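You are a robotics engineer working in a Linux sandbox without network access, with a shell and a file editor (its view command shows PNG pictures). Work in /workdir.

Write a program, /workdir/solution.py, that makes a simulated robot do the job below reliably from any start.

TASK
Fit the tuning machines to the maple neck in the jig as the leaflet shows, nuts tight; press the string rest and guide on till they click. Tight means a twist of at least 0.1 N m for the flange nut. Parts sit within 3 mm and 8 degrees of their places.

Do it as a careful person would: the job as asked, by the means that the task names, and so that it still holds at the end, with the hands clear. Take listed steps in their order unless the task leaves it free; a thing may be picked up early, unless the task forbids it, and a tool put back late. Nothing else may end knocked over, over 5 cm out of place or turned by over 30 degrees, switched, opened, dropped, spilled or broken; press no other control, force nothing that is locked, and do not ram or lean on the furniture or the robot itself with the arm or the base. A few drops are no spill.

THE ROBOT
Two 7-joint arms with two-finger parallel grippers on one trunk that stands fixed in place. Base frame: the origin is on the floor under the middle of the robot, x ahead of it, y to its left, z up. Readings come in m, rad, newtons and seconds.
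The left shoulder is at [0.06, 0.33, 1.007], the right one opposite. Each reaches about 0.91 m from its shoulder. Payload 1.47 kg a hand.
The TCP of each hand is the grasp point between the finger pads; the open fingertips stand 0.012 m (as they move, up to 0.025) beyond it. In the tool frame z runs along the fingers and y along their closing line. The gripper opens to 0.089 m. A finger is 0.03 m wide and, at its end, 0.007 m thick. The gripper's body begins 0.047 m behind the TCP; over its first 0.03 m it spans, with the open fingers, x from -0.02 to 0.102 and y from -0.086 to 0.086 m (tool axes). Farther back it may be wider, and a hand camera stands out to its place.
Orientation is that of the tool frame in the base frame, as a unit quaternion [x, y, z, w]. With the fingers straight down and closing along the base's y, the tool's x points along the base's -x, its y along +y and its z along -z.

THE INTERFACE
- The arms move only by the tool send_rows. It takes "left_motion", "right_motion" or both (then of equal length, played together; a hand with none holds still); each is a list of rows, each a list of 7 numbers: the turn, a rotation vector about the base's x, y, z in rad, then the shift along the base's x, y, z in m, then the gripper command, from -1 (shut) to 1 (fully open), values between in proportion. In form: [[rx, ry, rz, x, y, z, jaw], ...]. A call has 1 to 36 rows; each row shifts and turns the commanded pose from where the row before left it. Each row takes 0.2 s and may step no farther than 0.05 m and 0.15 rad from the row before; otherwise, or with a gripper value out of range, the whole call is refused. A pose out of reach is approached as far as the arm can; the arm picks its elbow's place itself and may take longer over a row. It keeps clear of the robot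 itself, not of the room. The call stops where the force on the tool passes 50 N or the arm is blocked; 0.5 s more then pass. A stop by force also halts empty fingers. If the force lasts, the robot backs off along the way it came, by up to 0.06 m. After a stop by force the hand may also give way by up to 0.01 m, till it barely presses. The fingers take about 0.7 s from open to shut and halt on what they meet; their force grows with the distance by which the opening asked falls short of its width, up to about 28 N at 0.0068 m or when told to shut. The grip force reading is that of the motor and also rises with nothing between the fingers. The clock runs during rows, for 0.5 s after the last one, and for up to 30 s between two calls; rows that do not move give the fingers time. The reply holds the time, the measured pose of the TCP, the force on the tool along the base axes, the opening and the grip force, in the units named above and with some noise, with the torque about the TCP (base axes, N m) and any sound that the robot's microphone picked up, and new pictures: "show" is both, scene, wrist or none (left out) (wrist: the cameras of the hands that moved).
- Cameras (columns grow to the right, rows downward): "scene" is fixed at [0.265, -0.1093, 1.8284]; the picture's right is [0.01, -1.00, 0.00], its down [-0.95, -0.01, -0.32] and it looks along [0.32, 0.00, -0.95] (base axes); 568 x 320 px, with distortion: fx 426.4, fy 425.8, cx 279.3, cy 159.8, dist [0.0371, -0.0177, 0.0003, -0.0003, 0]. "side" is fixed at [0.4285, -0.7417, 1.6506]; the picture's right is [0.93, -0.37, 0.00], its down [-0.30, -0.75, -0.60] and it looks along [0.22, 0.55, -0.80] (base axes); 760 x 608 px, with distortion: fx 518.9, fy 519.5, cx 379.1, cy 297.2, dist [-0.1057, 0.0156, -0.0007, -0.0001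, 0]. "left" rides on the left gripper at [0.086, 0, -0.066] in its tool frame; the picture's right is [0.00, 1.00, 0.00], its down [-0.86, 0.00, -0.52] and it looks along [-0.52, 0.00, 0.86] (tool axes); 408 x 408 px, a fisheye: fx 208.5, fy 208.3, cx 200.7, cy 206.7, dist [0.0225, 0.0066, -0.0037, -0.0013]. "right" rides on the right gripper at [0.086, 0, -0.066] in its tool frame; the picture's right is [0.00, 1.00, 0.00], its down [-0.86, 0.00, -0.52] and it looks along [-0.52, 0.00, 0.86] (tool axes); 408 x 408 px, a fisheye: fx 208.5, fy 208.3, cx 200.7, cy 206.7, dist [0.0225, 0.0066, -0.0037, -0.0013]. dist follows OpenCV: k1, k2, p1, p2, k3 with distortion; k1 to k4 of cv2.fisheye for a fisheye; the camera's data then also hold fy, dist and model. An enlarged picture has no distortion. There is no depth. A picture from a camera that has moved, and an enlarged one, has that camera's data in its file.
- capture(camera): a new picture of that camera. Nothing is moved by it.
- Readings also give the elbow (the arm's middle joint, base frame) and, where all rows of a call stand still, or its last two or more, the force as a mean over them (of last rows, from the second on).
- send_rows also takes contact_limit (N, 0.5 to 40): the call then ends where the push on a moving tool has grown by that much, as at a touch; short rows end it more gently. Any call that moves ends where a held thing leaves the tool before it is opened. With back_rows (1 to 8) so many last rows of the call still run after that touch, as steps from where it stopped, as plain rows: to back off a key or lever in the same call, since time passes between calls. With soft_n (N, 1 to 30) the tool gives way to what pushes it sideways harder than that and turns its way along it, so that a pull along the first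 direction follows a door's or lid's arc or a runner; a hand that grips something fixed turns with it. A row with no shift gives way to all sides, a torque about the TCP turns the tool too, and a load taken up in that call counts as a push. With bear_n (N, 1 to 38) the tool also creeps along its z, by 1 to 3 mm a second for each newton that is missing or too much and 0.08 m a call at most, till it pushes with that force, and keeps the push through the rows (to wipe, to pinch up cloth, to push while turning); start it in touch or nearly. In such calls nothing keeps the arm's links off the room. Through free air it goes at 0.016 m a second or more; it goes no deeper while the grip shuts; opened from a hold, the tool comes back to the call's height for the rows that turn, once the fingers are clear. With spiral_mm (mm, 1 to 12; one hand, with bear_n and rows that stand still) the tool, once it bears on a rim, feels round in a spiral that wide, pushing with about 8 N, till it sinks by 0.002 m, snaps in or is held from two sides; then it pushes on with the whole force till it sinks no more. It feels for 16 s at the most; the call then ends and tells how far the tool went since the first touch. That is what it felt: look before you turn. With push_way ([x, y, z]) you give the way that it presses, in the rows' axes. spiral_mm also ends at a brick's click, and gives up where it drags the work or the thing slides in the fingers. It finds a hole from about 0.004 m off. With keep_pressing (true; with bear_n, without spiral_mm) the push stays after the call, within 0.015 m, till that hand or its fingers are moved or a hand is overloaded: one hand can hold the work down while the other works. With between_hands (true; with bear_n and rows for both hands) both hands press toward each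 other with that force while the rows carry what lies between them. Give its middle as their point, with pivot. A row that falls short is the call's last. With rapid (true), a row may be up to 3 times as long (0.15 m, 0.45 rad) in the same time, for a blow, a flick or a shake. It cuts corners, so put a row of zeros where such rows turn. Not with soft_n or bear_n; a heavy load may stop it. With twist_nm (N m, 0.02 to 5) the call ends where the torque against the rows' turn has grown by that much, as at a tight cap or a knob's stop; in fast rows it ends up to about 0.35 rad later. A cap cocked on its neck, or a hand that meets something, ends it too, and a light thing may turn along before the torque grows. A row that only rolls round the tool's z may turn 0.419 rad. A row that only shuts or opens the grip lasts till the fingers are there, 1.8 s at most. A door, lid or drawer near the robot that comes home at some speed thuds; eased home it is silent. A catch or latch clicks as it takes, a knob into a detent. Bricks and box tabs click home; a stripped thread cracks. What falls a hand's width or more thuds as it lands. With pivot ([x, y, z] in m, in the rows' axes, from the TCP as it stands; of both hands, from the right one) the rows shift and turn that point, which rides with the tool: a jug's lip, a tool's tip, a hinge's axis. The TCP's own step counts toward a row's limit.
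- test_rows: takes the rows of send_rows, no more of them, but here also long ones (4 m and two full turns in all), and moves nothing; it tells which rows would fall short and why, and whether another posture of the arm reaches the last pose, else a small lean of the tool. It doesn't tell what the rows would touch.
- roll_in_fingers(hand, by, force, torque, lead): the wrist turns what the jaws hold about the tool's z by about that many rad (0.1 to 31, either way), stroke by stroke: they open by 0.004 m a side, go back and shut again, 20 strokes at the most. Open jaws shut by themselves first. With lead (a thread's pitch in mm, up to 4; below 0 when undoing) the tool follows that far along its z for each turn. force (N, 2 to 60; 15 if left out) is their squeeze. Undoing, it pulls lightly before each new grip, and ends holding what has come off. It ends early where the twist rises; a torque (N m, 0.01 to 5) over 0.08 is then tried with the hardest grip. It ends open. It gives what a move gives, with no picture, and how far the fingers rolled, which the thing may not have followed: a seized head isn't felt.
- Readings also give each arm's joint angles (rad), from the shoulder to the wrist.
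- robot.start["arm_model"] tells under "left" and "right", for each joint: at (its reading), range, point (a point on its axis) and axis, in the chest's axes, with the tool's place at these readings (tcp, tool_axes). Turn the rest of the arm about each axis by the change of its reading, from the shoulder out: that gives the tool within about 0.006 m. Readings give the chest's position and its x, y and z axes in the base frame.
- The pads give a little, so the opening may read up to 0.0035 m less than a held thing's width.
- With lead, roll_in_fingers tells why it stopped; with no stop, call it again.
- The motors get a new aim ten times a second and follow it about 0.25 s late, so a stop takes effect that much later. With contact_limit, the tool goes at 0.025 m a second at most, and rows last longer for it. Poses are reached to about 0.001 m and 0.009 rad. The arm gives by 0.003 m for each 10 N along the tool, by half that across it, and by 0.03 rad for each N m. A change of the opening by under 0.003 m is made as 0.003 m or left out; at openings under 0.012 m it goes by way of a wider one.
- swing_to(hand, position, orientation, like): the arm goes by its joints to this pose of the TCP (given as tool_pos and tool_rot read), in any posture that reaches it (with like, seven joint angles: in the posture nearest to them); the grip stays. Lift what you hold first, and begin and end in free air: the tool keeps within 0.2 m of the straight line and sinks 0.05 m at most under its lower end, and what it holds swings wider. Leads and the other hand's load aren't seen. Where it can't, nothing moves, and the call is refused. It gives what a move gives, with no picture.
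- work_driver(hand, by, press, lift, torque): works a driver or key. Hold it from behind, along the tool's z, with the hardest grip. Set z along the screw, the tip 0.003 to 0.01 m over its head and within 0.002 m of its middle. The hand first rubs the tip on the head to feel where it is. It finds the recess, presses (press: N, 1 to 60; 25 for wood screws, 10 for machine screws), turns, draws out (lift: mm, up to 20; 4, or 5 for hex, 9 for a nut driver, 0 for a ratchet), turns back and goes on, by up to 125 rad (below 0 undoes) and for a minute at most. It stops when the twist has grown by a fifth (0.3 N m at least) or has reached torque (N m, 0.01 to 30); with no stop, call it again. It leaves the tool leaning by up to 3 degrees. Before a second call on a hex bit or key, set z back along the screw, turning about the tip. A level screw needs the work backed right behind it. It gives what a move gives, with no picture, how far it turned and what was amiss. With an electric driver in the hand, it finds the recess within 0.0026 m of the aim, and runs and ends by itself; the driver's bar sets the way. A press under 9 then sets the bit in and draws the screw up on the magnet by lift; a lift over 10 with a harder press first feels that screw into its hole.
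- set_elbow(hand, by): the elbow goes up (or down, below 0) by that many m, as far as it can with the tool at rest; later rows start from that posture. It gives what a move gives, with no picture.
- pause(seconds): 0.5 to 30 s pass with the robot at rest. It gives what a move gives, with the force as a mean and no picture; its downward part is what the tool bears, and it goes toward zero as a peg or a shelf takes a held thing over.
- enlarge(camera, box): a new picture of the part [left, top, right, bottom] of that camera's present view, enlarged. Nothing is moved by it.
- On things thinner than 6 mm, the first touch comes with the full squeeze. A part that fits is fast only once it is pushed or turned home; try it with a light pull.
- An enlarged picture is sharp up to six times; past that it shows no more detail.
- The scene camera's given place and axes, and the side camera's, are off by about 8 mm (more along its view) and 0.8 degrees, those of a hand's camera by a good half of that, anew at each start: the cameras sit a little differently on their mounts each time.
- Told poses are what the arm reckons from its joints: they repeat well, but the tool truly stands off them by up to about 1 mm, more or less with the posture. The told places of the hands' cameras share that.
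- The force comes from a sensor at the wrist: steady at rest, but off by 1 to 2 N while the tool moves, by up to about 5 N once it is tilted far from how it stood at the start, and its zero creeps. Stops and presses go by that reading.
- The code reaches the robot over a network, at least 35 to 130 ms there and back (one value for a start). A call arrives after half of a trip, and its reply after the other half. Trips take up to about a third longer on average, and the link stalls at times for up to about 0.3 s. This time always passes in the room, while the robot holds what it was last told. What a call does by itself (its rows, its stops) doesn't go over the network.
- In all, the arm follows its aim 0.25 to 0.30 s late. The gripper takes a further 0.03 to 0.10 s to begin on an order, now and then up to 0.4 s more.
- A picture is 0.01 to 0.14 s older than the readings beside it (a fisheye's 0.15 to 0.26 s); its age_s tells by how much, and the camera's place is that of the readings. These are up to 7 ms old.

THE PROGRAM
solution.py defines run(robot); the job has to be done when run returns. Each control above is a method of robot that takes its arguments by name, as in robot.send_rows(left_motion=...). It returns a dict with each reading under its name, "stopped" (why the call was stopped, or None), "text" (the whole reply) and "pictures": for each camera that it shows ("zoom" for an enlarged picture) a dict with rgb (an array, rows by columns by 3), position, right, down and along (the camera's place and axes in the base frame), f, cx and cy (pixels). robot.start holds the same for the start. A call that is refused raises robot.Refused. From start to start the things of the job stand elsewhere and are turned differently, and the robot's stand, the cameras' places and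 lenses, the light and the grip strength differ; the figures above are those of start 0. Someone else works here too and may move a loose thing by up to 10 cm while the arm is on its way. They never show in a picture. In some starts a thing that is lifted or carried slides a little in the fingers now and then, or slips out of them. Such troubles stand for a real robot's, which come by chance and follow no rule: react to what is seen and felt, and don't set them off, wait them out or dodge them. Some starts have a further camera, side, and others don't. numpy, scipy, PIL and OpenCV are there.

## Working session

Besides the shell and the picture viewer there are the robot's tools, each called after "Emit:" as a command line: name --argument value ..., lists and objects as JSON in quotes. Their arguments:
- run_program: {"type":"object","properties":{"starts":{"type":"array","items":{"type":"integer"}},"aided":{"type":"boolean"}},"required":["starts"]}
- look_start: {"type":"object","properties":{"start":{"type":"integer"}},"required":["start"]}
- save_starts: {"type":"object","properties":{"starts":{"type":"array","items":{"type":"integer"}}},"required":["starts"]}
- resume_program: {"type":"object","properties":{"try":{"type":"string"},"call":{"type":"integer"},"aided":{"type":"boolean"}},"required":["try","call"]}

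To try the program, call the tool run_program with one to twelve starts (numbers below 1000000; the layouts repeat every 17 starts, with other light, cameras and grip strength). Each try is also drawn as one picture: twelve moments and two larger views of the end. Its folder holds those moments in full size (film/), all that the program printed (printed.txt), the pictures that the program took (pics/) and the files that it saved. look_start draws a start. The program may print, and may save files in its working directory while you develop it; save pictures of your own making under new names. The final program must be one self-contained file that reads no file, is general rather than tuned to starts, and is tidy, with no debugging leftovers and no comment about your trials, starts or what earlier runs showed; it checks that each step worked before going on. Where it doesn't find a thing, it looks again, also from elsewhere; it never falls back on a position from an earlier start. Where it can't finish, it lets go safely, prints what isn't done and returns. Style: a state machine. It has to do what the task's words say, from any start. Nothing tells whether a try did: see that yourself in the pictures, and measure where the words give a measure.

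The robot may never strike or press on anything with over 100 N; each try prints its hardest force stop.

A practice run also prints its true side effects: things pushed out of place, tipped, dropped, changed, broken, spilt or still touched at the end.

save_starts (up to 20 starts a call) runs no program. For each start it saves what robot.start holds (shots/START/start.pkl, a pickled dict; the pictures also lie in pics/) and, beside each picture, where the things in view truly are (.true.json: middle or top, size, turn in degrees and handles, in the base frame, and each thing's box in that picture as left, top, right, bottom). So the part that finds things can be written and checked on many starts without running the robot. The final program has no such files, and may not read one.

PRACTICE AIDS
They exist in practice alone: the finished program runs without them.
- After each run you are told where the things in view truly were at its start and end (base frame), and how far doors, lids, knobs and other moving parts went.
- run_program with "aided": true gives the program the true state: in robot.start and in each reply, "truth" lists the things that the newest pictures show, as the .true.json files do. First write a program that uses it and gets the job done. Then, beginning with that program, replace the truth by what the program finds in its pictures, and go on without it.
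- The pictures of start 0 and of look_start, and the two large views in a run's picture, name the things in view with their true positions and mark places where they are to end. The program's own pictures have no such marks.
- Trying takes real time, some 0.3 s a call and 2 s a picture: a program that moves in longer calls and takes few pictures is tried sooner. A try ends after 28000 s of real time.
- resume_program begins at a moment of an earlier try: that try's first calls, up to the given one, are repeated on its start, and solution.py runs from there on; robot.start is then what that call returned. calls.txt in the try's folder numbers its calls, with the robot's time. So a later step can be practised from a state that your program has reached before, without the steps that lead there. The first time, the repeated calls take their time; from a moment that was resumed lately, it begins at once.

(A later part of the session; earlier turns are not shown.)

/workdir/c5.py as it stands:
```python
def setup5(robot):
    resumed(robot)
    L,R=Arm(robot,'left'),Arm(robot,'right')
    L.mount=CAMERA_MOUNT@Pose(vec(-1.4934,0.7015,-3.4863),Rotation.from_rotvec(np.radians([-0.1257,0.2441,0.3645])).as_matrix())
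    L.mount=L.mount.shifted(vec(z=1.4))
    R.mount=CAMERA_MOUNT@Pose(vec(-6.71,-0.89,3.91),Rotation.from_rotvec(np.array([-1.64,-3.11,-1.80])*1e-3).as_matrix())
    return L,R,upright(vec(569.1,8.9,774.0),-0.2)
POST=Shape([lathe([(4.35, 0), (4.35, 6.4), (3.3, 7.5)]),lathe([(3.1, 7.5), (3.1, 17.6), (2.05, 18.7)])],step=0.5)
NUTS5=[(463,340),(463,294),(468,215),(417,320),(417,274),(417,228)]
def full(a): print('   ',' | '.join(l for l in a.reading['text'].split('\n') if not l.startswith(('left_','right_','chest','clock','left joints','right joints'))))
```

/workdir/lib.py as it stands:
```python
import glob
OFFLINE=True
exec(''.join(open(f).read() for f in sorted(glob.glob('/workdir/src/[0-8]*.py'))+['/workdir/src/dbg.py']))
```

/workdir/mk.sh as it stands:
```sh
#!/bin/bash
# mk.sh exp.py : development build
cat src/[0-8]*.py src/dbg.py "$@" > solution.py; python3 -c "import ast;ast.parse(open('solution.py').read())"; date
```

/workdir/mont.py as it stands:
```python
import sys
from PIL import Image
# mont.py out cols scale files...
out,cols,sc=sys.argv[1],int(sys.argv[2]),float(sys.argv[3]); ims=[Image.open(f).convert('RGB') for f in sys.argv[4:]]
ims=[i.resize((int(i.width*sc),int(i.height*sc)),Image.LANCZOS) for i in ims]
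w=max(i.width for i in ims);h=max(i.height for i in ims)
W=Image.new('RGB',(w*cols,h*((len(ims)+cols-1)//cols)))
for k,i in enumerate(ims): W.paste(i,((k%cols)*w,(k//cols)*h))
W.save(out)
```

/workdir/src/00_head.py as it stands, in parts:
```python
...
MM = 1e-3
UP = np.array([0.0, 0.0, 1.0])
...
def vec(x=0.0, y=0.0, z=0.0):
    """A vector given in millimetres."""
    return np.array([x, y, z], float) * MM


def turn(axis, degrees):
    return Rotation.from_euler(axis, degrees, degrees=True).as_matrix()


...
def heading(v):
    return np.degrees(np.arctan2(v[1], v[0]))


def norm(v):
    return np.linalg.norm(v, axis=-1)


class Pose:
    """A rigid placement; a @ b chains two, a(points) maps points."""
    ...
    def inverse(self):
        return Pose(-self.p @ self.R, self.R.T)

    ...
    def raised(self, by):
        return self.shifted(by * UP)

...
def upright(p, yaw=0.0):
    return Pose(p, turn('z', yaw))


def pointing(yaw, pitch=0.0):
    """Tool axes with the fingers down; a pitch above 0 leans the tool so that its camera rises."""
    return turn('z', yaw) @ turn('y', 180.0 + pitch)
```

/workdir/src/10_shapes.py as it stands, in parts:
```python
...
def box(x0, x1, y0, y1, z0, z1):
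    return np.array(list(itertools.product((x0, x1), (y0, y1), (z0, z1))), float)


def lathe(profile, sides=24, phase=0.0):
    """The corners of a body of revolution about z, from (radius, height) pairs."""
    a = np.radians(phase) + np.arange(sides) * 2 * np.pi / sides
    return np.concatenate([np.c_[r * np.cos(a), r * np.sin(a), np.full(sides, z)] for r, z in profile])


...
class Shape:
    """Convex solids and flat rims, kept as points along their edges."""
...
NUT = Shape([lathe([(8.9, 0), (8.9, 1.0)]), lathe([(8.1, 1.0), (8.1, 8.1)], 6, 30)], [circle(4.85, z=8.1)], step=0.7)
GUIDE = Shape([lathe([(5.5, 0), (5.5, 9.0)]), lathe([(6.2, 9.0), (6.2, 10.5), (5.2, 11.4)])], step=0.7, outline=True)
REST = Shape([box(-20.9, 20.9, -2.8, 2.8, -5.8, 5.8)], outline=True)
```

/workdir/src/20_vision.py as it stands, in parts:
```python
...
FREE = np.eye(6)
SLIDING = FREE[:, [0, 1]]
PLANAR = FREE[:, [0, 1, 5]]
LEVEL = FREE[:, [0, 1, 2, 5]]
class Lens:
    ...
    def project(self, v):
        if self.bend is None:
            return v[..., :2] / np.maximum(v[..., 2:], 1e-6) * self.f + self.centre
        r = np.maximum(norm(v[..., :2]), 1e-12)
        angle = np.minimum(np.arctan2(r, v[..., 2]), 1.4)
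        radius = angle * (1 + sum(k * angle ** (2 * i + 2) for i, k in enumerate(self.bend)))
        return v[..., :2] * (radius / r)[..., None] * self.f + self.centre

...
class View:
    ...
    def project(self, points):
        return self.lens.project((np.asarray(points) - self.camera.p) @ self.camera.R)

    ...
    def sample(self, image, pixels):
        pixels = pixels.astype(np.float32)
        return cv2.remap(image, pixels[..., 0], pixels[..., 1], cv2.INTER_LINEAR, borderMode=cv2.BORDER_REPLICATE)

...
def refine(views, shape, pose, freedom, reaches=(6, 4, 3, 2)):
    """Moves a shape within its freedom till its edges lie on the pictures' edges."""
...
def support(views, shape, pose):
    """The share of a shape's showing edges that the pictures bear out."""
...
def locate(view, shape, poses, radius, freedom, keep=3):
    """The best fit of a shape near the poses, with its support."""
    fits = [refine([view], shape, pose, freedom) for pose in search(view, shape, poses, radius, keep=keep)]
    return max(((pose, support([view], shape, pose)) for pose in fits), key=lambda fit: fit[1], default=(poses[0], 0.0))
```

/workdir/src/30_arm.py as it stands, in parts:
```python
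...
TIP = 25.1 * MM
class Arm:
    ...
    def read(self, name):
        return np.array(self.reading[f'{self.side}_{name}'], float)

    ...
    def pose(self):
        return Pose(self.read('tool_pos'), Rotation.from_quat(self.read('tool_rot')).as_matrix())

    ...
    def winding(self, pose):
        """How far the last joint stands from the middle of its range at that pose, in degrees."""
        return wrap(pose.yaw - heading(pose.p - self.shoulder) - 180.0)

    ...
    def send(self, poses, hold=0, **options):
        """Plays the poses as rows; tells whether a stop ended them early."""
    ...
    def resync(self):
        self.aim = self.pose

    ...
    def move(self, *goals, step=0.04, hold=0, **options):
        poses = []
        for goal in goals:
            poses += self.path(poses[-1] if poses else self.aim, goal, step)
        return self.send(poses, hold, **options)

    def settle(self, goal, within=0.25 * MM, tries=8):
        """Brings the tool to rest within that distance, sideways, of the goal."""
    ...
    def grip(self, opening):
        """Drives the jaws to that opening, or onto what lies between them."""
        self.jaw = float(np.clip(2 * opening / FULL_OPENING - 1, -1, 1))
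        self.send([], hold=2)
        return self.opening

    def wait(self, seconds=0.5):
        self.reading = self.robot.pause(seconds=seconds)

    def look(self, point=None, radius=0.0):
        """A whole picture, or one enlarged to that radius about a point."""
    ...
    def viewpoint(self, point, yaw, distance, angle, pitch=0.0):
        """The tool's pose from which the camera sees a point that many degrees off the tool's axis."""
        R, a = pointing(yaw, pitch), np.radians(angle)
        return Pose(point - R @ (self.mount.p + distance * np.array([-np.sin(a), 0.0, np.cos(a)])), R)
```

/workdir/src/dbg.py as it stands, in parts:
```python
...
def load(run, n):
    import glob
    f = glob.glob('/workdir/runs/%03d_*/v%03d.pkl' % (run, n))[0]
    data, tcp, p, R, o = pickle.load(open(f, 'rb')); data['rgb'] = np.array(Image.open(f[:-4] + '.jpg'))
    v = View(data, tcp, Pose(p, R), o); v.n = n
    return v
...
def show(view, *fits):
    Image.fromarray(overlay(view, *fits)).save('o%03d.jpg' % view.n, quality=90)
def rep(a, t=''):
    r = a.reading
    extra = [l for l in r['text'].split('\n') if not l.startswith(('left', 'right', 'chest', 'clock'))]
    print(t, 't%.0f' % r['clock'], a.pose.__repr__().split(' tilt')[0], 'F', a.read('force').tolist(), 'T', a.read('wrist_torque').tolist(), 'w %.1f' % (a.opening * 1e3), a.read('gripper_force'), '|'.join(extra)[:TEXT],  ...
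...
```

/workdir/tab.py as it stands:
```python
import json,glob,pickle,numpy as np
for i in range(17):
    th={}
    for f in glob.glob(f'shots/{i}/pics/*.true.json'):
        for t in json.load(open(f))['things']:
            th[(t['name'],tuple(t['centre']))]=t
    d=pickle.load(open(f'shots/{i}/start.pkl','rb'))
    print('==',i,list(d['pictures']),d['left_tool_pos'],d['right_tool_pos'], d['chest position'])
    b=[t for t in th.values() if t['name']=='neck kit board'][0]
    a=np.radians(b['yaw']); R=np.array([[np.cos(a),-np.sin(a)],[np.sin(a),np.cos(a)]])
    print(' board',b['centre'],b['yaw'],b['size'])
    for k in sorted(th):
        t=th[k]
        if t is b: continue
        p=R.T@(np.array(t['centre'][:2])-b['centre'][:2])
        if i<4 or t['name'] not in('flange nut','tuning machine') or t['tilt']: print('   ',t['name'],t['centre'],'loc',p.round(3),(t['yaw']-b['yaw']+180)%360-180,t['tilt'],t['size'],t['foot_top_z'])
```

Emit:
resume_program --try "017_start5" --call 155

```text
start 5: the program ran to its end; ended at 506 s after 11 calls; force stops 0; side effects: none; picture: runs/018_start5/film.png
truly, at the start (base frame, m): tuning machine middle [0.602, 0.326, 0.781], turned -84.0 degrees; tuning machine middle [0.605, 0.273, 0.781], turned 175.0 degrees; tuning machine middle [0.602, 0.19, 0.781], turned -87.0 degrees; tuning machine middle [0.532, 0.304, 0.781], turned -94.0 degrees; tuning machine middle [0.528, 0.235, 0.781], turned 35.0 degrees; tuning machine middle [0.513, 0.142, 0.781], turned 45.0 degrees; maple neck middle [0.437, -0.223, 0.784], turned -90.0 degrees; flange nut middle [0.463, 0.34, 0.763], turned -90.0 degrees; flange nut middle [0.463, 0.294, 0.763], turned -73.0 degrees; flange nut middle [0.468, 0.215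, 0.763], turned -177.0 degrees; flange nut middle [0.417, 0.32, 0.763], turned -39.0 degrees; flange nut middle [0.417, 0.274, 0.763], turned -22.0 degrees; flange nut middle [0.417, 0.228, 0.763], turned -5.0 degrees; bone string rest middle [0.396, 0.128, 0.762], turned -174.0 degrees; string guide middle [0.437, 0.182, 0.765], turned -90.0 degrees; neck kit board middle [0.515, -0.09, 0.76], turned -90.0 degrees
truly, at the end (base frame, m): tuning machine middle [0.609, -0.03, 0.796], turned -90.0 degrees; tuning machine middle [0.531, -0.03, 0.796], turned 90.0 degrees; tuning machine middle [0.609, 0.01, 0.796], turned -90.0 degrees; tuning machine middle [0.531, 0.01, 0.796], turned 87.0 degrees; tuning machine middle [0.609, 0.05, 0.796], turned -90.0 degrees; tuning machine middle [0.531, 0.05, 0.796], turned 90.0 degrees; maple neck middle [0.57, -0.223, 0.799], turned -90.0 degrees; flange nut middle [0.463, 0.34, 0.763], turned -90.0 degrees; flange nut middle [0.463, 0.294, 0.763], turned -73.0 degrees; flange nut middle [0.546, 0.01, 0.804], turned 131.0 degrees; flange nut middle [0.417, 0.32, 0.763], turned -39.0 degrees; flange nut middle [0.417, 0.274, 0.763], turned -22.0 degrees; flange nut middle [0.417, 0.228, 0.763], turned -5.0 degrees; bone string rest middle [0.396, 0.128, 0.762], turned -173.0 degrees; string guide middle [0.437, 0.182, 0.765], turned -90.0 degrees; neck kit board middle [0.515, -0.09, 0.76], turned -90.0 degrees
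roll t419 <[544.8, 9.5, 828.6] yaw 40.1 F [0.2, 0.2, -0.4] T [-0.04, 0.02, 0.0] w 22.9 0.0 
    fingers rolled: 18.658 | strokes: 8 | stopped: the twist at the wrist rose to the torque asked for
clock: 418.7
left_tool_pos: [0.5448, 0.0095, 0.8286]
left_tool_rot: [-0.343, 0.939, -0.009, -0.001]
left_force: [0.2, 0.2, -0.4]
left_mean force: [0.13, 0.16, -0.38]
left_wrist_torque: [-0.04, 0.02, 0.0]
left_width: 0.0229
left_gripper_force: 0.0
left_joint angles: [0.131, 0.583, 0.529, 1.745, -0.349, 0.895, -1.637]
left_elbow: [0.2539, 0.2779, 1.2271]
right_tool_pos: [0.4206, -0.3505, 1.0215]
right_tool_rot: [0.707, 0.708, -0.001, 0.002]
right_force: [0.2, -0.2, 0.1]
right_mean force: [0.16, -0.24, 0.12]
right_wrist_torque: [0.03, 0.03, 0.0]
right_width: 0.0661
right_gripper_force: 0.1
right_joint angles: [0.194, -0.408, -0.211, 2.274, -0.091, 1.267, -1.545]
right_elbow: [-0.0059, -0.354, 1.296]
chest position: [-0.0001, -0.0002, 1.0071]
chest axes: [[1.0, 0.0, 0.0], [0.0, 1.0, 0.0], [0.0, 0.0, 1.0]]
fingers rolled: 18.658
strokes: 8
stopped: the twist at the wrist rose to the torque asked for {'stopped': 'the twist at the wrist rose to the torque asked for', 'clock': 418.7, 'fingers rolled': 18.658, 'strokes': 8, 'pictures': {}}
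<[545.5, 9.4, 800.1] yaw 7.5 tilt 0.0> 0.5223524856361433
roll t453 <[544.9, 9.3, 828.6] yaw 87.4 F [-0.3, 0.3, -0.5] T [-0.03, -0.05, 0.01] w 22.3 0.0 
    fingers rolled: 3.089 | strokes: 4 | stopped: the twist at the wrist rose to the torque asked for
 {'stopped': 'the twist at the wrist rose to the torque asked for', 'clock': 453.4, 'fingers rolled': 3.089, 'strokes': 4, 'pictures': {}}
<[545.5, 9.4, 800.4] yaw 3.8 tilt 0.0> 0.4961235841785226
roll t504 <[545.4, 9.4, 828.5] yaw 146.2 F [-0.2, 0.4, -0.6] T [-0.04, -0.04, 0.02] w 24.4 0.0 
    fingers rolled: 2.723 | strokes: 7 | stopped: the twist at the wrist rose to the torque asked for
 {'stopped': 'the twist at the wrist rose to the torque asked for', 'clock': 504.1, 'fingers rolled': 2.723, 'strokes': 7, 'pictures': {}}
<[545.5, 9.4, 800.3] yaw 1.3 tilt 0.0> 0.478366676757442
```

```bash
cd /workdir && cat runs/018_start5/calls.txt | tail -11 | head -5; cat > e11.py <<'EOF'
def run(robot):
    global TEXT
    TEXT=0
    L,R,jig=setup5(robot)
    post=upright(vec(545.5,9.4,800))
    L.move(Pose(post.p+vec(z=27.3),pointing(37.5)),hold=3)
    L.grip(0); rep(L,'grip')
    y=37.5
    for i in range(16):
        y-=2
        L.move(Pose(L.aim.p,pointing(y)),hold=2); rep(L,'%.1f'%y); 
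        if 'sound' in L.reading['text'] or 'crack' in L.reading['text']: full(L)
    L.grip(0.024); L.wait(0.7)
    v=L.look(post(vec(z=8)),0.02)
    g,s=max([(p,support([v],NUT,p)) for p in [refine([v],NUT,upright(post.p+z*MM*UP,a),FREE[:,[2,5]]) for a in range(0,60,15) for z in (0,2)]],key=lambda f:f[1]); print(g,s); show(v,(NUT,g))
EOF
./mk.sh c5.py e11.py
```

```text
156 343.1 s capture
157 343.2 s capture
158 418.7 s roll_in_fingers
159 420.0 s pause
160 420.1 s enlarge
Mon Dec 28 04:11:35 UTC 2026
```

Emit:
resume_program --try "018_start5" --call 159

```text
start 5: the program ran to its end; ended at 446 s after 23 calls; force stops 0; side effects: none; picture: runs/019_start5/film.png
truly, at the start (base frame, m): tuning machine middle [0.602, 0.326, 0.781], turned -84.0 degrees; tuning machine middle [0.605, 0.273, 0.781], turned 175.0 degrees; tuning machine middle [0.602, 0.19, 0.781], turned -87.0 degrees; tuning machine middle [0.532, 0.304, 0.781], turned -94.0 degrees; tuning machine middle [0.528, 0.235, 0.781], turned 35.0 degrees; tuning machine middle [0.513, 0.142, 0.781], turned 45.0 degrees; maple neck middle [0.437, -0.223, 0.784], turned -90.0 degrees; flange nut middle [0.463, 0.34, 0.763], turned -90.0 degrees; flange nut middle [0.463, 0.294, 0.763], turned -73.0 degrees; flange nut middle [0.468, 0.215, 0.763], turned -177.0 degrees; flange nut middle [0.417, 0.32, 0.763], turned -39.0 degrees; flange nut middle [0.417, 0.274, 0.763], turned -22.0 degrees; flange nut middle [0.417, 0.228, 0.763], turned -5.0 degrees; bone string rest middle [0.396, 0.128, 0.762], turned -174.0 degrees; string guide middle [0.437, 0.182, 0.765], turned -90.0 degrees; neck kit board middle [0.515, -0.09, 0.76], turned -90.0 degrees
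truly, at the end (base frame, m): tuning machine middle [0.609, -0.03, 0.796], turned -90.0 degrees; tuning machine middle [0.531, -0.03, 0.796], turned 90.0 degrees; tuning machine middle [0.609, 0.01, 0.796], turned -90.0 degrees; tuning machine middle [0.531, 0.01, 0.796], turned 88.0 degrees; tuning machine middle [0.609, 0.05, 0.796], turned -90.0 degrees; tuning machine middle [0.531, 0.05, 0.796], turned 90.0 degrees; maple neck middle [0.57, -0.223, 0.799], turned -90.0 degrees; flange nut middle [0.463, 0.34, 0.763], turned -90.0 degrees; flange nut middle [0.463, 0.294, 0.763], turned -73.0 degrees; flange nut middle [0.546, 0.01, 0.804], turned 132.0 degrees; flange nut middle [0.417, 0.32, 0.763], turned -39.0 degrees; flange nut middle [0.417, 0.274, 0.763], turned -22.0 degrees; flange nut middle [0.417, 0.228, 0.763], turned -5.0 degrees; bone string rest middle [0.396, 0.128, 0.762], turned -173.0 degrees; string guide middle [0.437, 0.182, 0.765], turned -90.0 degrees; neck kit board middle [0.515, -0.09, 0.76], turned -90.0 degrees
grip t423 <[545.5, 9.6, 827.7] yaw 37.4 F [0.0, 0.4, -0.4] T [-0.05, 0.0, 0.07] w 14.8 22.9 
35.5 t424 <[545.7, 9.7, 827.7] yaw 35.7 F [0.4, -0.1, -0.3] T [0.02, -0.03, 0.17] w 14.8 22.2 
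33.5 t426 <[545.8, 9.7, 827.7] yaw 33.5 F [0.1, 0.1, -0.2] T [-0.05, -0.02, 0.22] w 15.1 23.1 
31.5 t427 <[545.9, 9.7, 827.7] yaw 31.7 F [0.4, 0.1, -0.2] T [-0.07, -0.01, 0.19] w 15.1 22.9 
29.5 t428 <[545.8, 9.6, 827.7] yaw 29.7 F [-0.4, 0.2, -0.1] T [0.01, 0.0, 0.19] w 15.7 22.8 
27.5 t429 <[545.8, 9.6, 827.7] yaw 27.7 F [0.0, 0.1, -0.4] T [0.04, -0.02, 0.14] w 15.7 22.7 
25.5 t431 <[545.9, 9.6, 827.7] yaw 25.5 F [-0.3, 0.4, 2.0] T [0.06, 0.0, 0.1] w 15.7 22.7 
23.5 t432 <[545.9, 9.6, 827.7] yaw 23.7 F [0.1, 0.1, 0.3] T [-0.08, -0.01, 0.16] w 15.9 22.9 
21.5 t433 <[546.0, 9.6, 827.7] yaw 21.6 F [1.2, 1.5, -0.3] T [-0.04, -0.05, 0.14] w 15.9 23.0 
19.5 t434 <[545.9, 9.4, 827.6] yaw 19.6 F [-0.3, 0.6, -0.3] T [0.06, -0.01, 0.06] w 15.9 23.2 
17.5 t436 <[545.9, 9.3, 827.6] yaw 17.7 F [-0.1, 0.1, -0.3] T [0.05, -0.02, 0.08] w 15.9 22.9 
15.5 t437 <[546.0, 9.3, 827.6] yaw 15.5 F [-0.2, 0.1, -0.6] T [0.06, -0.03, 0.08] w 15.9 22.9 
13.5 t438 <[546.0, 9.3, 827.6] yaw 13.6 F [0.2, -0.2, -0.4] T [-0.09, -0.06, 0.08] w 15.9 22.7 
11.5 t439 <[546.0, 9.3, 827.6] yaw 11.6 F [0.1, -0.1, -0.4] T [0.03, -0.04, 0.04] w 15.9 22.7 
9.5 t441 <[546.0, 9.2, 827.6] yaw 9.6 F [-0.5, 0.3, -0.3] T [-0.01, -0.03, 0.1] w 15.9 22.8 
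7.5 t442 <[546.0, 9.2, 827.6] yaw 7.6 F [0.1, 0.1, -0.6] T [0.0, -0.03, 0.03] w 15.9 23.0 
5.5 t443 <[546.0, 9.2, 827.6] yaw 5.5 F [0.1, -0.2, -0.5] T [0.02, -0.02, 0.03] w 15.9 23.3 
<[545.5, 9.4, 799.9] yaw 11.6 tilt 0.0> 0.7795104852078673
```

```bash
cd /workdir && cat >> c5.py <<'EOF'
PIN=Shape([lathe([(2.0,0),(2.0,6.0),(1.3,6.8)])],step=0.4,outline=True)
EOF
cat > e12.py <<'EOF'
def run(robot):
    global TEXT
    TEXT=0
    L,R,jig=setup5(robot)
    head=jig.raised(26*MM)
    L.grip(0.024)
    g=upright(vec(436.4,181,759))
    L.move(Pose([*L.aim.p[:2],0.88],L.aim.R),Pose([*g.p[:2],0.88],pointing(180)),Pose(g.p+vec(z=50),pointing(180)),hold=5)
    v=L.look(g.p,0.02)
    g,s=locate(v,GUIDE,[g],4*MM,SLIDING); print('guide',g,s); show(v,(GUIDE,g))
    hold=Pose(vec(z=2)+TIP*UP,pointing(180))
    L.move((g@hold).raised(0.012)); L.settle(g@hold,0.5*MM); rep(L,'at')
    L.grip(0); rep(L,'grip')
    inhand=L.pose.inverse()@g
    pin=head@Pose(vec(0,-67.2))
    L.move(L.aim.raised(0.1),Pose(pin.p+vec(z=80),pointing(180)),Pose(pin.p+vec(z=27+20),pointing(180)),hold=5)
    v=L.look(pin(vec(z=12)),0.02)
    p1=refine([v],GUIDE,v.tool@inhand,SLIDING); pin,s=locate(v,PIN,[pin],2*MM,SLIDING); show(v,(GUIDE,p1),(PIN,pin)); print(v.tool@inhand,p1,head.inverse()@pin,support([v],GUIDE,p1),s)
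    inhand=v.tool.inverse()@p1
    goal=Pose(pin.p-pointing(180)@inhand.p,pointing(180))
    L.settle(goal.raised(8.5*MM),0.25*MM); rep(L,'above')
    L.move(goal,step=0.002,contact_limit=3); rep(L,'down'); print((L.pose.p-goal.p)*1e3); full(L)
    v=L.look(pin(vec(z=8)),0.02)
    L.send([],hold=3,bear_n=10,spiral_mm=2); rep(L,'spiral'); print((L.pose.p-goal.p)*1e3); full(L); L.resync()
    v=L.look(pin(vec(z=8)),0.02)
    L.grip(0.022); L.move(L.aim.raised(0.025),hold=4)
    v=L.look(pin(vec(z=8)),0.02); g=refine([v],GUIDE,pin.raised(3*MM),FREE[:,[2]]); show(v,(GUIDE,g)); print(g)
    L.grip(0)
    top=Pose(pin.p+vec(z=11.5+24.4),pointing(180))
    L.move(top.raised(0.009)); L.move(top.raised(-0.002),step=0.003,contact_limit=3); rep(L,'touch'); print((L.pose.p-top.p)*1e3)
    for f in (10,20,30,38):
        L.send([],hold=6,bear_n=f); rep(L,f); print((L.pose.p-top.p)*1e3); full(L); L.resync()
    L.move(top.raised(0.02)); L.grip(0.022); L.wait()
    v=L.look(pin(vec(z=8)),0.02); g=refine([v],GUIDE,pin.raised(1*MM),FREE[:,[2]]); show(v,(GUIDE,g)); print(g)
EOF
./mk.sh c5.py e12.py
```

```text
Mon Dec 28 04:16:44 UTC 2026
```

Emit:
resume_program --try "018_start5" --call 159

```text
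start 5: the program ran to its end; ended at 484 s after 36 calls; force stops 0; side effects: none; picture: runs/020_start5/film.png
truly, at the start (base frame, m): tuning machine middle [0.602, 0.326, 0.781], turned -84.0 degrees; tuning machine middle [0.605, 0.273, 0.781], turned 175.0 degrees; tuning machine middle [0.602, 0.19, 0.781], turned -87.0 degrees; tuning machine middle [0.532, 0.304, 0.781], turned -94.0 degrees; tuning machine middle [0.528, 0.235, 0.781], turned 35.0 degrees; tuning machine middle [0.513, 0.142, 0.781], turned 45.0 degrees; maple neck middle [0.437, -0.223, 0.784], turned -90.0 degrees; flange nut middle [0.463, 0.34, 0.763], turned -90.0 degrees; flange nut middle [0.463, 0.294, 0.763], turned -73.0 degrees; flange nut middle [0.468, 0.215, 0.763], turned -177.0 degrees; flange nut middle [0.417, 0.32, 0.763], turned -39.0 degrees; flange nut middle [0.417, 0.274, 0.763], turned -22.0 degrees; flange nut middle [0.417, 0.228, 0.763], turned -5.0 degrees; bone string rest middle [0.396, 0.128, 0.762], turned -174.0 degrees; string guide middle [0.437, 0.182, 0.765], turned -90.0 degrees; neck kit board middle [0.515, -0.09, 0.76], turned -90.0 degrees
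truly, at the end (base frame, m): tuning machine middle [0.609, -0.031, 0.796], turned -90.0 degrees; tuning machine middle [0.531, -0.03, 0.796], turned 90.0 degrees; tuning machine middle [0.609, 0.01, 0.796], turned -90.0 degrees; tuning machine middle [0.531, 0.01, 0.796], turned 88.0 degrees; tuning machine middle [0.609, 0.05, 0.796], turned -90.0 degrees; tuning machine middle [0.531, 0.049, 0.796], turned 90.0 degrees; maple neck middle [0.571, -0.224, 0.799], turned -90.0 degrees; flange nut middle [0.463, 0.34, 0.763], turned -90.0 degrees; flange nut middle [0.463, 0.294, 0.763], turned -73.0 degrees; flange nut middle [0.546, 0.009, 0.804], turned 134.0 degrees; flange nut middle [0.417, 0.32, 0.763], turned -39.0 degrees; flange nut middle [0.417, 0.274, 0.763], turned -22.0 degrees; flange nut middle [0.417, 0.228, 0.763], turned -5.0 degrees; bone string rest middle [0.396, 0.128, 0.762], turned -173.0 degrees; string guide middle [0.57, -0.058, 0.806], turned -93.0 degrees; neck kit board middle [0.515, -0.09, 0.76], turned -90.0 degrees
guide <[436.8, 181.2, 759.0] yaw 0.0 tilt 0.0> 0.8034870924004706
at t436 <[436.7, 181.1, 786.2] yaw 179.8 F [-0.1, 0.3, -0.4] T [-0.04, -0.02, 0.0] w 22.9 0.1 
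grip t437 <[436.7, 181.1, 786.1] yaw 179.8 F [-0.2, 0.2, -0.5] T [-0.02, -0.03, 0.0] w 12.5 22.2 
<[569.3, -58.1, 819.3] yaw 0.0 tilt 0.3> <[568.9, -58.3, 819.3] yaw 0.0 tilt 0.3> <[0.2, -66.8, 0.0] yaw 0.0 tilt 0.0> 0.7348060096725879 0.9181317867592432
above t447 <[569.3, -57.8, 836.0] yaw 179.9 F [-0.2, 0.2, -0.5] T [-0.02, -0.04, 0.01] w 12.5 23.1 
down t449 <[569.2, -57.8, 828.3] yaw 179.9 F [-0.2, 0.2, 0.4] T [-0.03, -0.05, 0.01] w 12.5 22.4 
[-0.169  -0.0878  1.2014]
    stopped in row 5 (left hand): the force on the tool changed by as much as was asked; the commanded pose now lies on the row's line, as far along as the tool got
spiral t466 <[569.6, -57.6, 827.6] yaw 178.7 F [-1.8, -0.1, 8.0] T [-0.04, -0.03, 0.01] w 12.5 23.3 
[0.231  0.1122 0.5014]
    the left tool went since the first touch: [0.0001, 0.0004, -0.0006]
<[569.1, -57.9, 802.1] yaw -0.2 tilt 0.0>
touch t473 <[569.2, -55.8, 837.3] yaw -179.0 F [-0.3, 0.6, 0.2] T [-0.06, -0.04, 0.01] w 0.0 16.8 
[0.1259 2.1036 1.4   ]
10 t475 <[569.2, -56.1, 836.8] yaw -179.0 F [-2.9, 2.7, 9.9] T [0.03, 0.03, 0.01] w 0.0 16.5 
[0.1259 1.8036 0.9   ]
    
20 t477 <[569.2, -56.5, 835.6] yaw -179.0 F [-7.6, 6.6, 20.1] T [0.14, 0.17, -0.01] w 0.0 17.2 
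[ 0.1259  1.4036 -0.3   ]
    heard: snap
30 t479 <[569.8, -57.0, 835.3] yaw -179.0 F [-11.5, 10.0, 31.1] T [0.2, 0.31, 0.0] w 0.0 17.4 
[ 0.7259  0.9036 -0.6   ]
    
38 t481 <[570.5, -57.6, 835.5] yaw -179.0 F [-13.1, 11.1, 37.5] T [0.25, 0.36, 0.01] w 0.0 17.0 
[ 1.4259  0.3036 -0.4   ]
    
<[569.1, -57.9, 799.7] yaw -0.2 tilt 0.0>
```

```bash
cd /workdir && tail -2 runs/020_start5/calls.txt; python3 tab.py | grep -E "rest" | sort | awk '{print $(NF-6),$(NF-5)}' | tr '\n' ';'; cat > e13.py <<'EOF'
def run(robot):
    global TEXT
    TEXT=100
    L,R,jig=setup5(robot)
    head=jig.raised(26*MM)
    slot=head(vec(0,-98,8))
    L.grip(0.06)
    L.move(L.aim.raised(0.04))
    for yaw,d,a in ((180,0.11,25),(180,0.10,0),(-90,0.11,25),(90,0.11,25),(135,0.12,35)):
        p=L.viewpoint(slot,yaw,d,a); p.p[2]=max(p.p[2],0.85)
        L.move(p,hold=5); L.look(slot,0.028)
    g=Pose(vec(395.4,127,762),turn('z',-173+90)@turn('x',90))
    L.move(L.aim.raised(0.03),Pose(g.p+vec(z=55),pointing(180)),hold=5)
    v=L.look(g.p,0.035)
    g,s=locate(v,REST,[Pose(g.p,turn('z',a)@turn('x',90)) for a in range(0,180,6)],3*MM,PLANAR); print(g,heading(g.R[:,0]),s); show(v,(REST,g))
    yaw=heading(g.R[:,0])+90
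    grasp=min([Pose([*g.p[:2],0.760+0.0238],pointing(yaw+k)) for k in (0,180)],key=lambda p:abs(L.winding(p)))
    L.grip(0.054)
    L.move(grasp.raised(0.03),grasp.raised(0.01)); L.settle(grasp,0.5*MM); L.grip(0); rep(L,'grip')
    inhand=L.pose.inverse()@g
    L.move(L.aim.raised(0.05),hold=4)
    v=L.look(L.pose(inhand.p),0.03); p=refine([v],REST,v.tool@inhand,PLANAR); show(v,(REST,p)); print(inhand,v.tool.inverse()@p,support([v],REST,p))
    inhand=v.tool.inverse()@p
    spot=np.array([0.44,0.0,0.90])
    A=pointing(-90,-45); A=Pose(spot-A@inhand.p,A)
    L.move(A,hold=3); rep(L,'A'); print(L.read('joint angles'))
    Rb=turn('x',45)@pointing(180)
    B=Pose(spot-Rb@vec(z=25-1.5),Rb)
    R.grip(0.018)
    R.move(Pose(B(vec(z=-50)),Rb),hold=4); rep(R,'B-50'); print(R.read('joint angles'))
    v=R.look(spot,0.035); p=L.pose@inhand; p2=refine([v],REST,p,FREE[:,[1,2]]); show(v,(REST,p2)); print(p,p2)
    R.move(Pose(B(vec(z=-20)),Rb),step=0.01,hold=4); rep(R,'B-20')
    v=R.look(spot,0.03); p2=refine([v],REST,p2,FREE[:,[1,2]]); show(v,(REST,p2)); print(p,p2)
    R.move(B,step=0.005,contact_limit=3); rep(R,'B'); print((R.pose.p-B.p)*1e3)
    R.look(spot,0.03); L.look(spot,0.04)
EOF
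./mk.sh c5.py e13.py
```

```text
194 484.3 s pause
195 484.4 s enlarge
-96.0 90;99.0 90;-84.0 90;107.0 90;126.0 90;-134.0 90;91.0 90;148.0 90;-95.0 90;0.0 0;160.0 90;142.0 90;-118.0 90;0.0 0;0.0 0;125.0 90;-3.0 90;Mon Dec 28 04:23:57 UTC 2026
```

Emit:
resume_program --try "020_start5" --call 194

```text
start 5: the program ran to its end; ended at 536 s after 34 calls; force stops 2, the hardest at 50 N; side effects: neck bone is still touched; picture: runs/021_start5/film.png
truly, at the start (base frame, m): tuning machine middle [0.602, 0.326, 0.781], turned -84.0 degrees; tuning machine middle [0.605, 0.273, 0.781], turned 175.0 degrees; tuning machine middle [0.602, 0.19, 0.781], turned -87.0 degrees; tuning machine middle [0.532, 0.304, 0.781], turned -94.0 degrees; tuning machine middle [0.528, 0.235, 0.781], turned 35.0 degrees; tuning machine middle [0.513, 0.142, 0.781], turned 45.0 degrees; maple neck middle [0.437, -0.223, 0.784], turned -90.0 degrees; flange nut middle [0.463, 0.34, 0.763], turned -90.0 degrees; flange nut middle [0.463, 0.294, 0.763], turned -73.0 degrees; flange nut middle [0.468, 0.215, 0.763], turned -177.0 degrees; flange nut middle [0.417, 0.32, 0.763], turned -39.0 degrees; flange nut middle [0.417, 0.274, 0.763], turned -22.0 degrees; flange nut middle [0.417, 0.228, 0.763], turned -5.0 degrees; bone string rest middle [0.396, 0.128, 0.762], turned -174.0 degrees; string guide middle [0.437, 0.182, 0.765], turned -90.0 degrees; neck kit board middle [0.515, -0.09, 0.76], turned -90.0 degrees
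truly, at the end (base frame, m): tuning machine middle [0.609, -0.031, 0.796], turned -90.0 degrees; tuning machine middle [0.531, -0.03, 0.796], turned 90.0 degrees; tuning machine middle [0.609, 0.01, 0.796], turned -90.0 degrees; tuning machine middle [0.531, 0.01, 0.796], turned 88.0 degrees; tuning machine middle [0.609, 0.05, 0.796], turned -90.0 degrees; tuning machine middle [0.531, 0.049, 0.796], turned 90.0 degrees; maple neck middle [0.571, -0.224, 0.799], turned -90.0 degrees; flange nut middle [0.463, 0.34, 0.763], turned -90.0 degrees; flange nut middle [0.463, 0.294, 0.763], turned -73.0 degrees; flange nut middle [0.546, 0.009, 0.804], turned 134.0 degrees; flange nut middle [0.417, 0.32, 0.763], turned -39.0 degrees; flange nut middle [0.417, 0.274, 0.763], turned -22.0 degrees; flange nut middle [0.417, 0.228, 0.763], turned -5.0 degrees; bone string rest middle [0.442, 0.003, 0.898], turned 90.0 degrees; string guide middle [0.57, -0.058, 0.806], turned -93.0 degrees; neck kit board middle [0.515, -0.09, 0.76], turned -90.0 degrees
<[395.9, 127.2, 762.0] yaw 93.9 tilt 90.0> 93.92840626606315 0.7422578691172478
grip t520 <[396.7, 126.0, 783.6] yaw -176.3 F [-0.2, -0.2, 0.3] T [0.03, -0.06, 0.02] w 42.0 22.9 stops so far: 1, the hardest at 50 N|stopped in row 2 (left hand): the force on the tool passed its 
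<[-0.6, -1.1, 21.6] yaw 118.4 tilt 90.4> <[-0.2, -0.4, 21.6] yaw 119.9 tilt 90.5> 0.7141793330282035
A t526 <[441.3, 16.8, 914.1] yaw -89.8 F [-0.3, 0.2, -0.9] T [-0.09, -0.1, 0.02] w 42.0 22.9 stops so far: 2, the hardest at 50 N
[0.045 0.01  0.429 2.353 1.162 0.75  1.164]
B-50 t532 <[439.5, -51.1, 951.9] yaw -179.8 F [-0.9, -0.8, 1.6] T [-0.12, -0.1, -0.11] w 18.0 0.1 stops so far: 2, the hardest at 50 N
[ 0.335 -0.117  0.044  2.384  1.059  0.857 -0.347]
<[440.9, 1.4, 898.9] yaw 0.3 tilt 134.4> <[440.9, 0.8, 900.3] yaw 0.3 tilt 134.4>
B-20 t534 <[439.5, -29.9, 930.4] yaw -179.7 F [-1.1, -0.8, 1.6] T [-0.12, -0.13, -0.11] w 18.0 0.0 stops so far: 2, the hardest at 50 N
<[440.9, 1.4, 898.9] yaw 0.3 tilt 134.4> <[440.9, 4.8, 897.1] yaw 0.3 tilt 134.4>
B t536 <[439.7, -15.8, 916.8] yaw -179.7 F [-1.3, -1.1, 1.6] T [-0.08, -0.14, -0.14] w 18.0 0.1 stops so far: 2, the hardest at 50 N
[-0.3    0.817  0.183]
```

```bash
cd /workdir && python3 mont.py pics/m.png 4 0.8 runs/021_start5/v00[1-5].jpg runs/021_start5/o00[6-9].jpg runs/021_start5/v01[01].jpg runs/021_start5/film/11*; tail -22 runs/021_start5/calls.txt
```

```text
207 504.5 s send_rows
208 504.6 s enlarge
209 507.9 s send_rows
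210 508.0 s enlarge
211 509.4 s send_rows
212 510.6 s send_rows
213 513.3 s send_rows
214 515.4 s send_rows
215 516.9 s send_rows
216 518.4 s send_rows
217 520.2 s send_rows
218 520.9 s send_rows
219 521.0 s enlarge
220 525.7 s send_rows
221 527.1 s send_rows
222 532.0 s send_rows
223 532.1 s enlarge
224 534.4 s send_rows
225 534.5 s enlarge
226 536.0 s send_rows
227 536.1 s enlarge
228 536.3 s enlarge
```

View /workdir/pics/m.png

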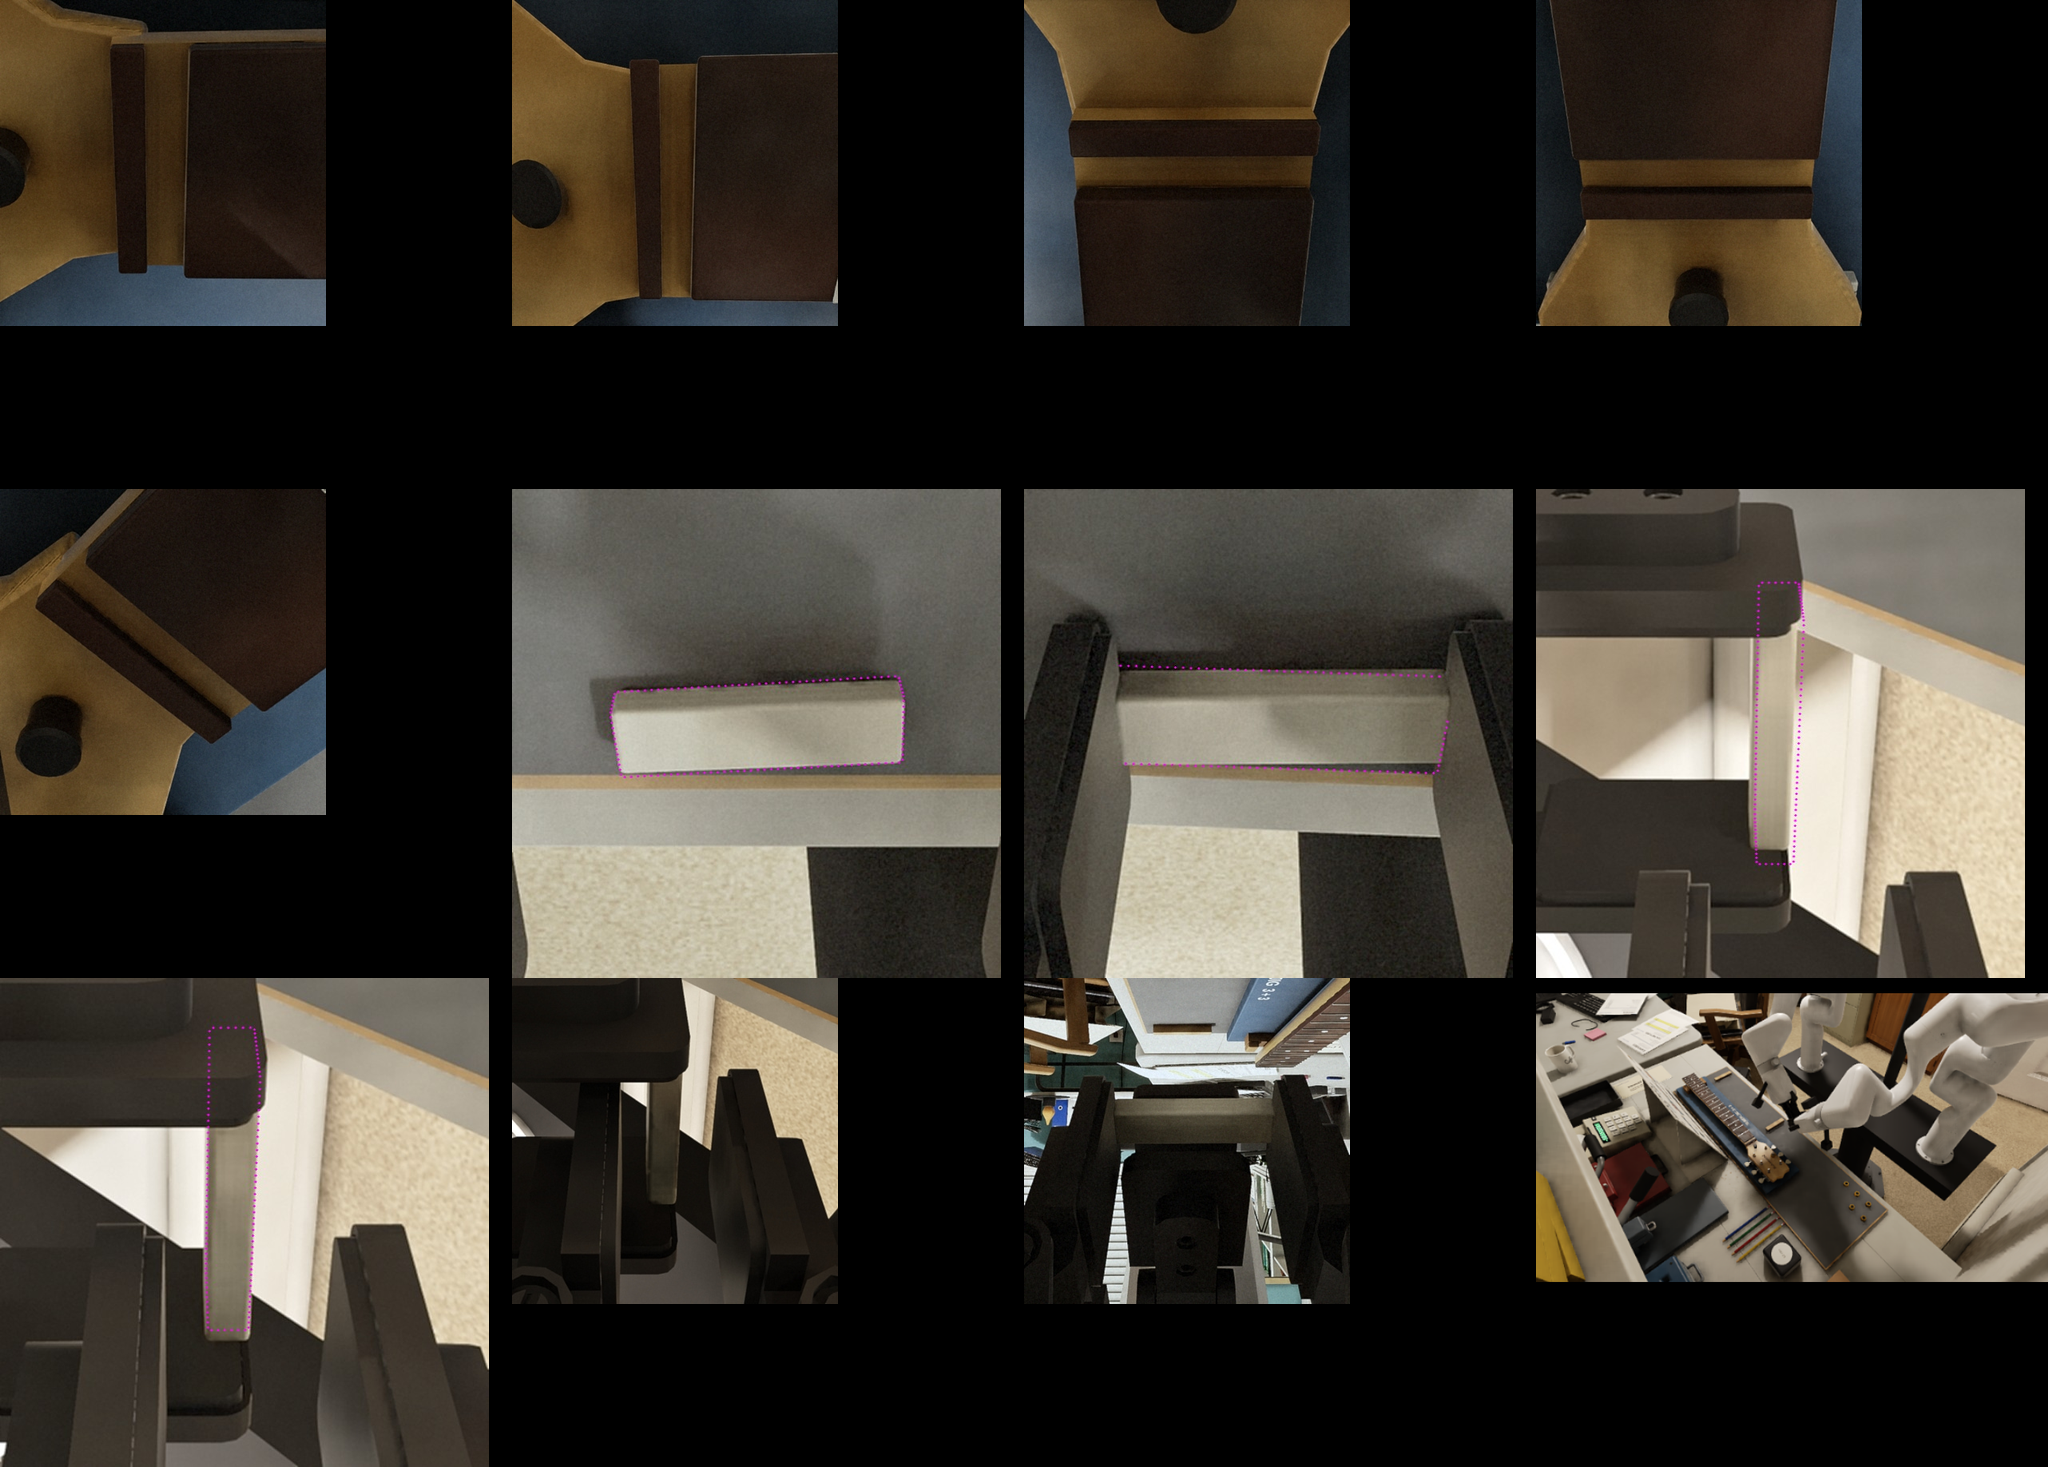

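```bash
cd /workdir && python3 - <<'EOF'
exec(open('lib.py').read())
head=upright(vec(569.1,8.9,800.0),-0.2)
V=[load(21,n) for n in range(1,6)]
def grad(v,y,z):
    pts=head(np.c_[np.linspace(-17,17,30),np.full(30,y),np.full(30,z)]*MM)
    a=v.project(pts); t=a[-1]-a[0]; t/=norm(t); n=np.array([-t[1],t[0]])
    d=v.sample(v.tones,(a+n)[None])-v.sample(v.tones,(a-n)[None])
    return norm(d[0].mean(0))
ys=np.arange(-106,-84,0.1); zs=np.arange(-1,13,0.1)
ims=[np.array([[grad(v,y,z) for y in ys] for z in zs[::-1]]) for v in V]
im=np.dstack([np.maximum(ims[0],ims[1]),ims[2],np.maximum(ims[3],ims[4])])
im=(np.clip(im/0.08,0,1)*255).astype(np.uint8)
im=cv2.resize(im,None,fx=5,fy=5,interpolation=cv2.INTER_NEAREST)
for y in range(-106,-84,2): cv2.putText(im,str(y),(int((y+106)*50),15),0,0.5,(255,255,255)); im[::6,int((y+106)*50)]=255
for z in range(0,13,2): cv2.putText(im,str(z),(0,int((13-z)*50)),0,0.5,(255,255,255)); im[int((13-z)*50)-1,::6]=255
Image.fromarray(im).save('pics/m.png')
EOF
```

```text
(no output)
```

View /workdir/pics/m.png

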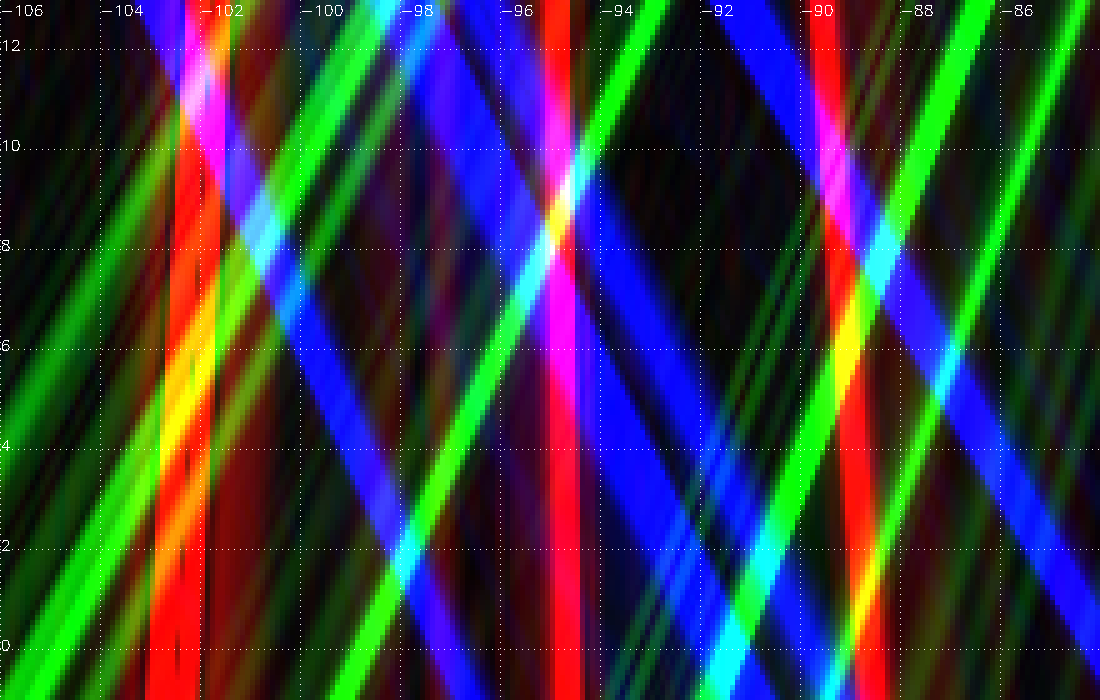

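```bash
cd /workdir && cat >> c5.py <<'EOF'
SLOT=Shape([box(-21.2,21.2,3.7,9.0,0,3.0),box(-21.3,21.3,-60,-3.7,0,5.0)],outline=True)
SLOT_=SLOT.points[:,1]>-0.025
for k in ('points','tangents','left','right','solid','crease'): setattr(SLOT,k,getattr(SLOT,k)[SLOT_])
EOF
cat > e14.py <<'EOF'
def run(robot):
    global TEXT
    TEXT=0
    L,R,jig=setup5(robot)
    L.jaw=-1
    head=jig.raised(26*MM)
    R.grip(0); rep(R,'R grip'); rep(L,'L'); full(R)
    L.grip(0.056); rep(L,'L open')
    R.move(Pose(R.aim(vec(z=-60)),R.aim.R),step=0.015); rep(R,'back')
    L.move(Pose([0.42,0.25,0.98],pointing(-90)))
    inhand=Pose(vec(z=26),np.diag([1,-1,-1]))
    slot=head@Pose(vec(0.6,-98.1,6))
    goal=slot@Pose(vec(z=6))@inhand.inverse()
    goal=Pose(goal.p,pointing(180))
    R.move(Pose([*R.aim.p[:2],0.92],pointing(180)),goal.raised(0.05),goal.raised(0.016),hold=5)
    v=R.look(slot(vec(z=12)),0.035)
    p,s=locate(v,REST,[v.tool@inhand],3*MM,FREE[:,[0,1,2,5]]); print(v.tool.inverse()@p,s)
    slot,s=locate(v,SLOT,[slot],2*MM,PLANAR); print(head.inverse()@slot,s); show(v,(REST,p),(SLOT,slot))
    inhand=v.tool.inverse()@p
    goal=Pose(slot(vec(z=6))-goal.R@inhand.p,goal.R)
    R.settle(goal.raised(6.5*MM),0.3*MM); rep(R,'above')
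    R.move(goal.raised(-2*MM),step=0.002,contact_limit=3); rep(R,'down'); print((R.pose.p-goal.p)*1e3); full(R)
    R.look(slot(vec(z=8)),0.03)
    R.send([],hold=6,bear_n=8); rep(R,8); print((R.pose.p-goal.p)*1e3); full(R); R.resync()
    R.grip(0.016); R.move(R.aim.raised(0.02),hold=4)
    v=R.look(slot(vec(z=8)),0.03); g=refine([v],REST,slot@Pose(vec(z=7)),LEVEL); show(v,(REST,g)); print(slot.inverse()@g)
    R.grip(0)
    top=Pose(slot.p+vec(z=12+24.4),pointing(180))
    R.settle(top.raised(0.004),0.5*MM); R.move(top.raised(-0.002),step=0.003,contact_limit=3); rep(R,'touch'); print((R.pose.p-top.p)*1e3)
    for f in (8,14,20,26,32,38):
        R.send([],hold=5,bear_n=f); rep(R,f); print((R.pose.p-top.p)*1e3); full(R); R.resync()
        if 'snap' in R.reading['text']: print([k for k in R.reading if not k.startswith(('left','right'))]); break
    R.move(top.raised(0.02)); R.grip(0.022); R.wait()
    v=R.look(slot(vec(z=8)),0.03); g=refine([v],REST,slot@Pose(vec(z=6)),LEVEL); show(v,(REST,g)); print(slot.inverse()@g)
EOF
./mk.sh c5.py e14.py
```

```text
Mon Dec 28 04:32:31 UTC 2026
```

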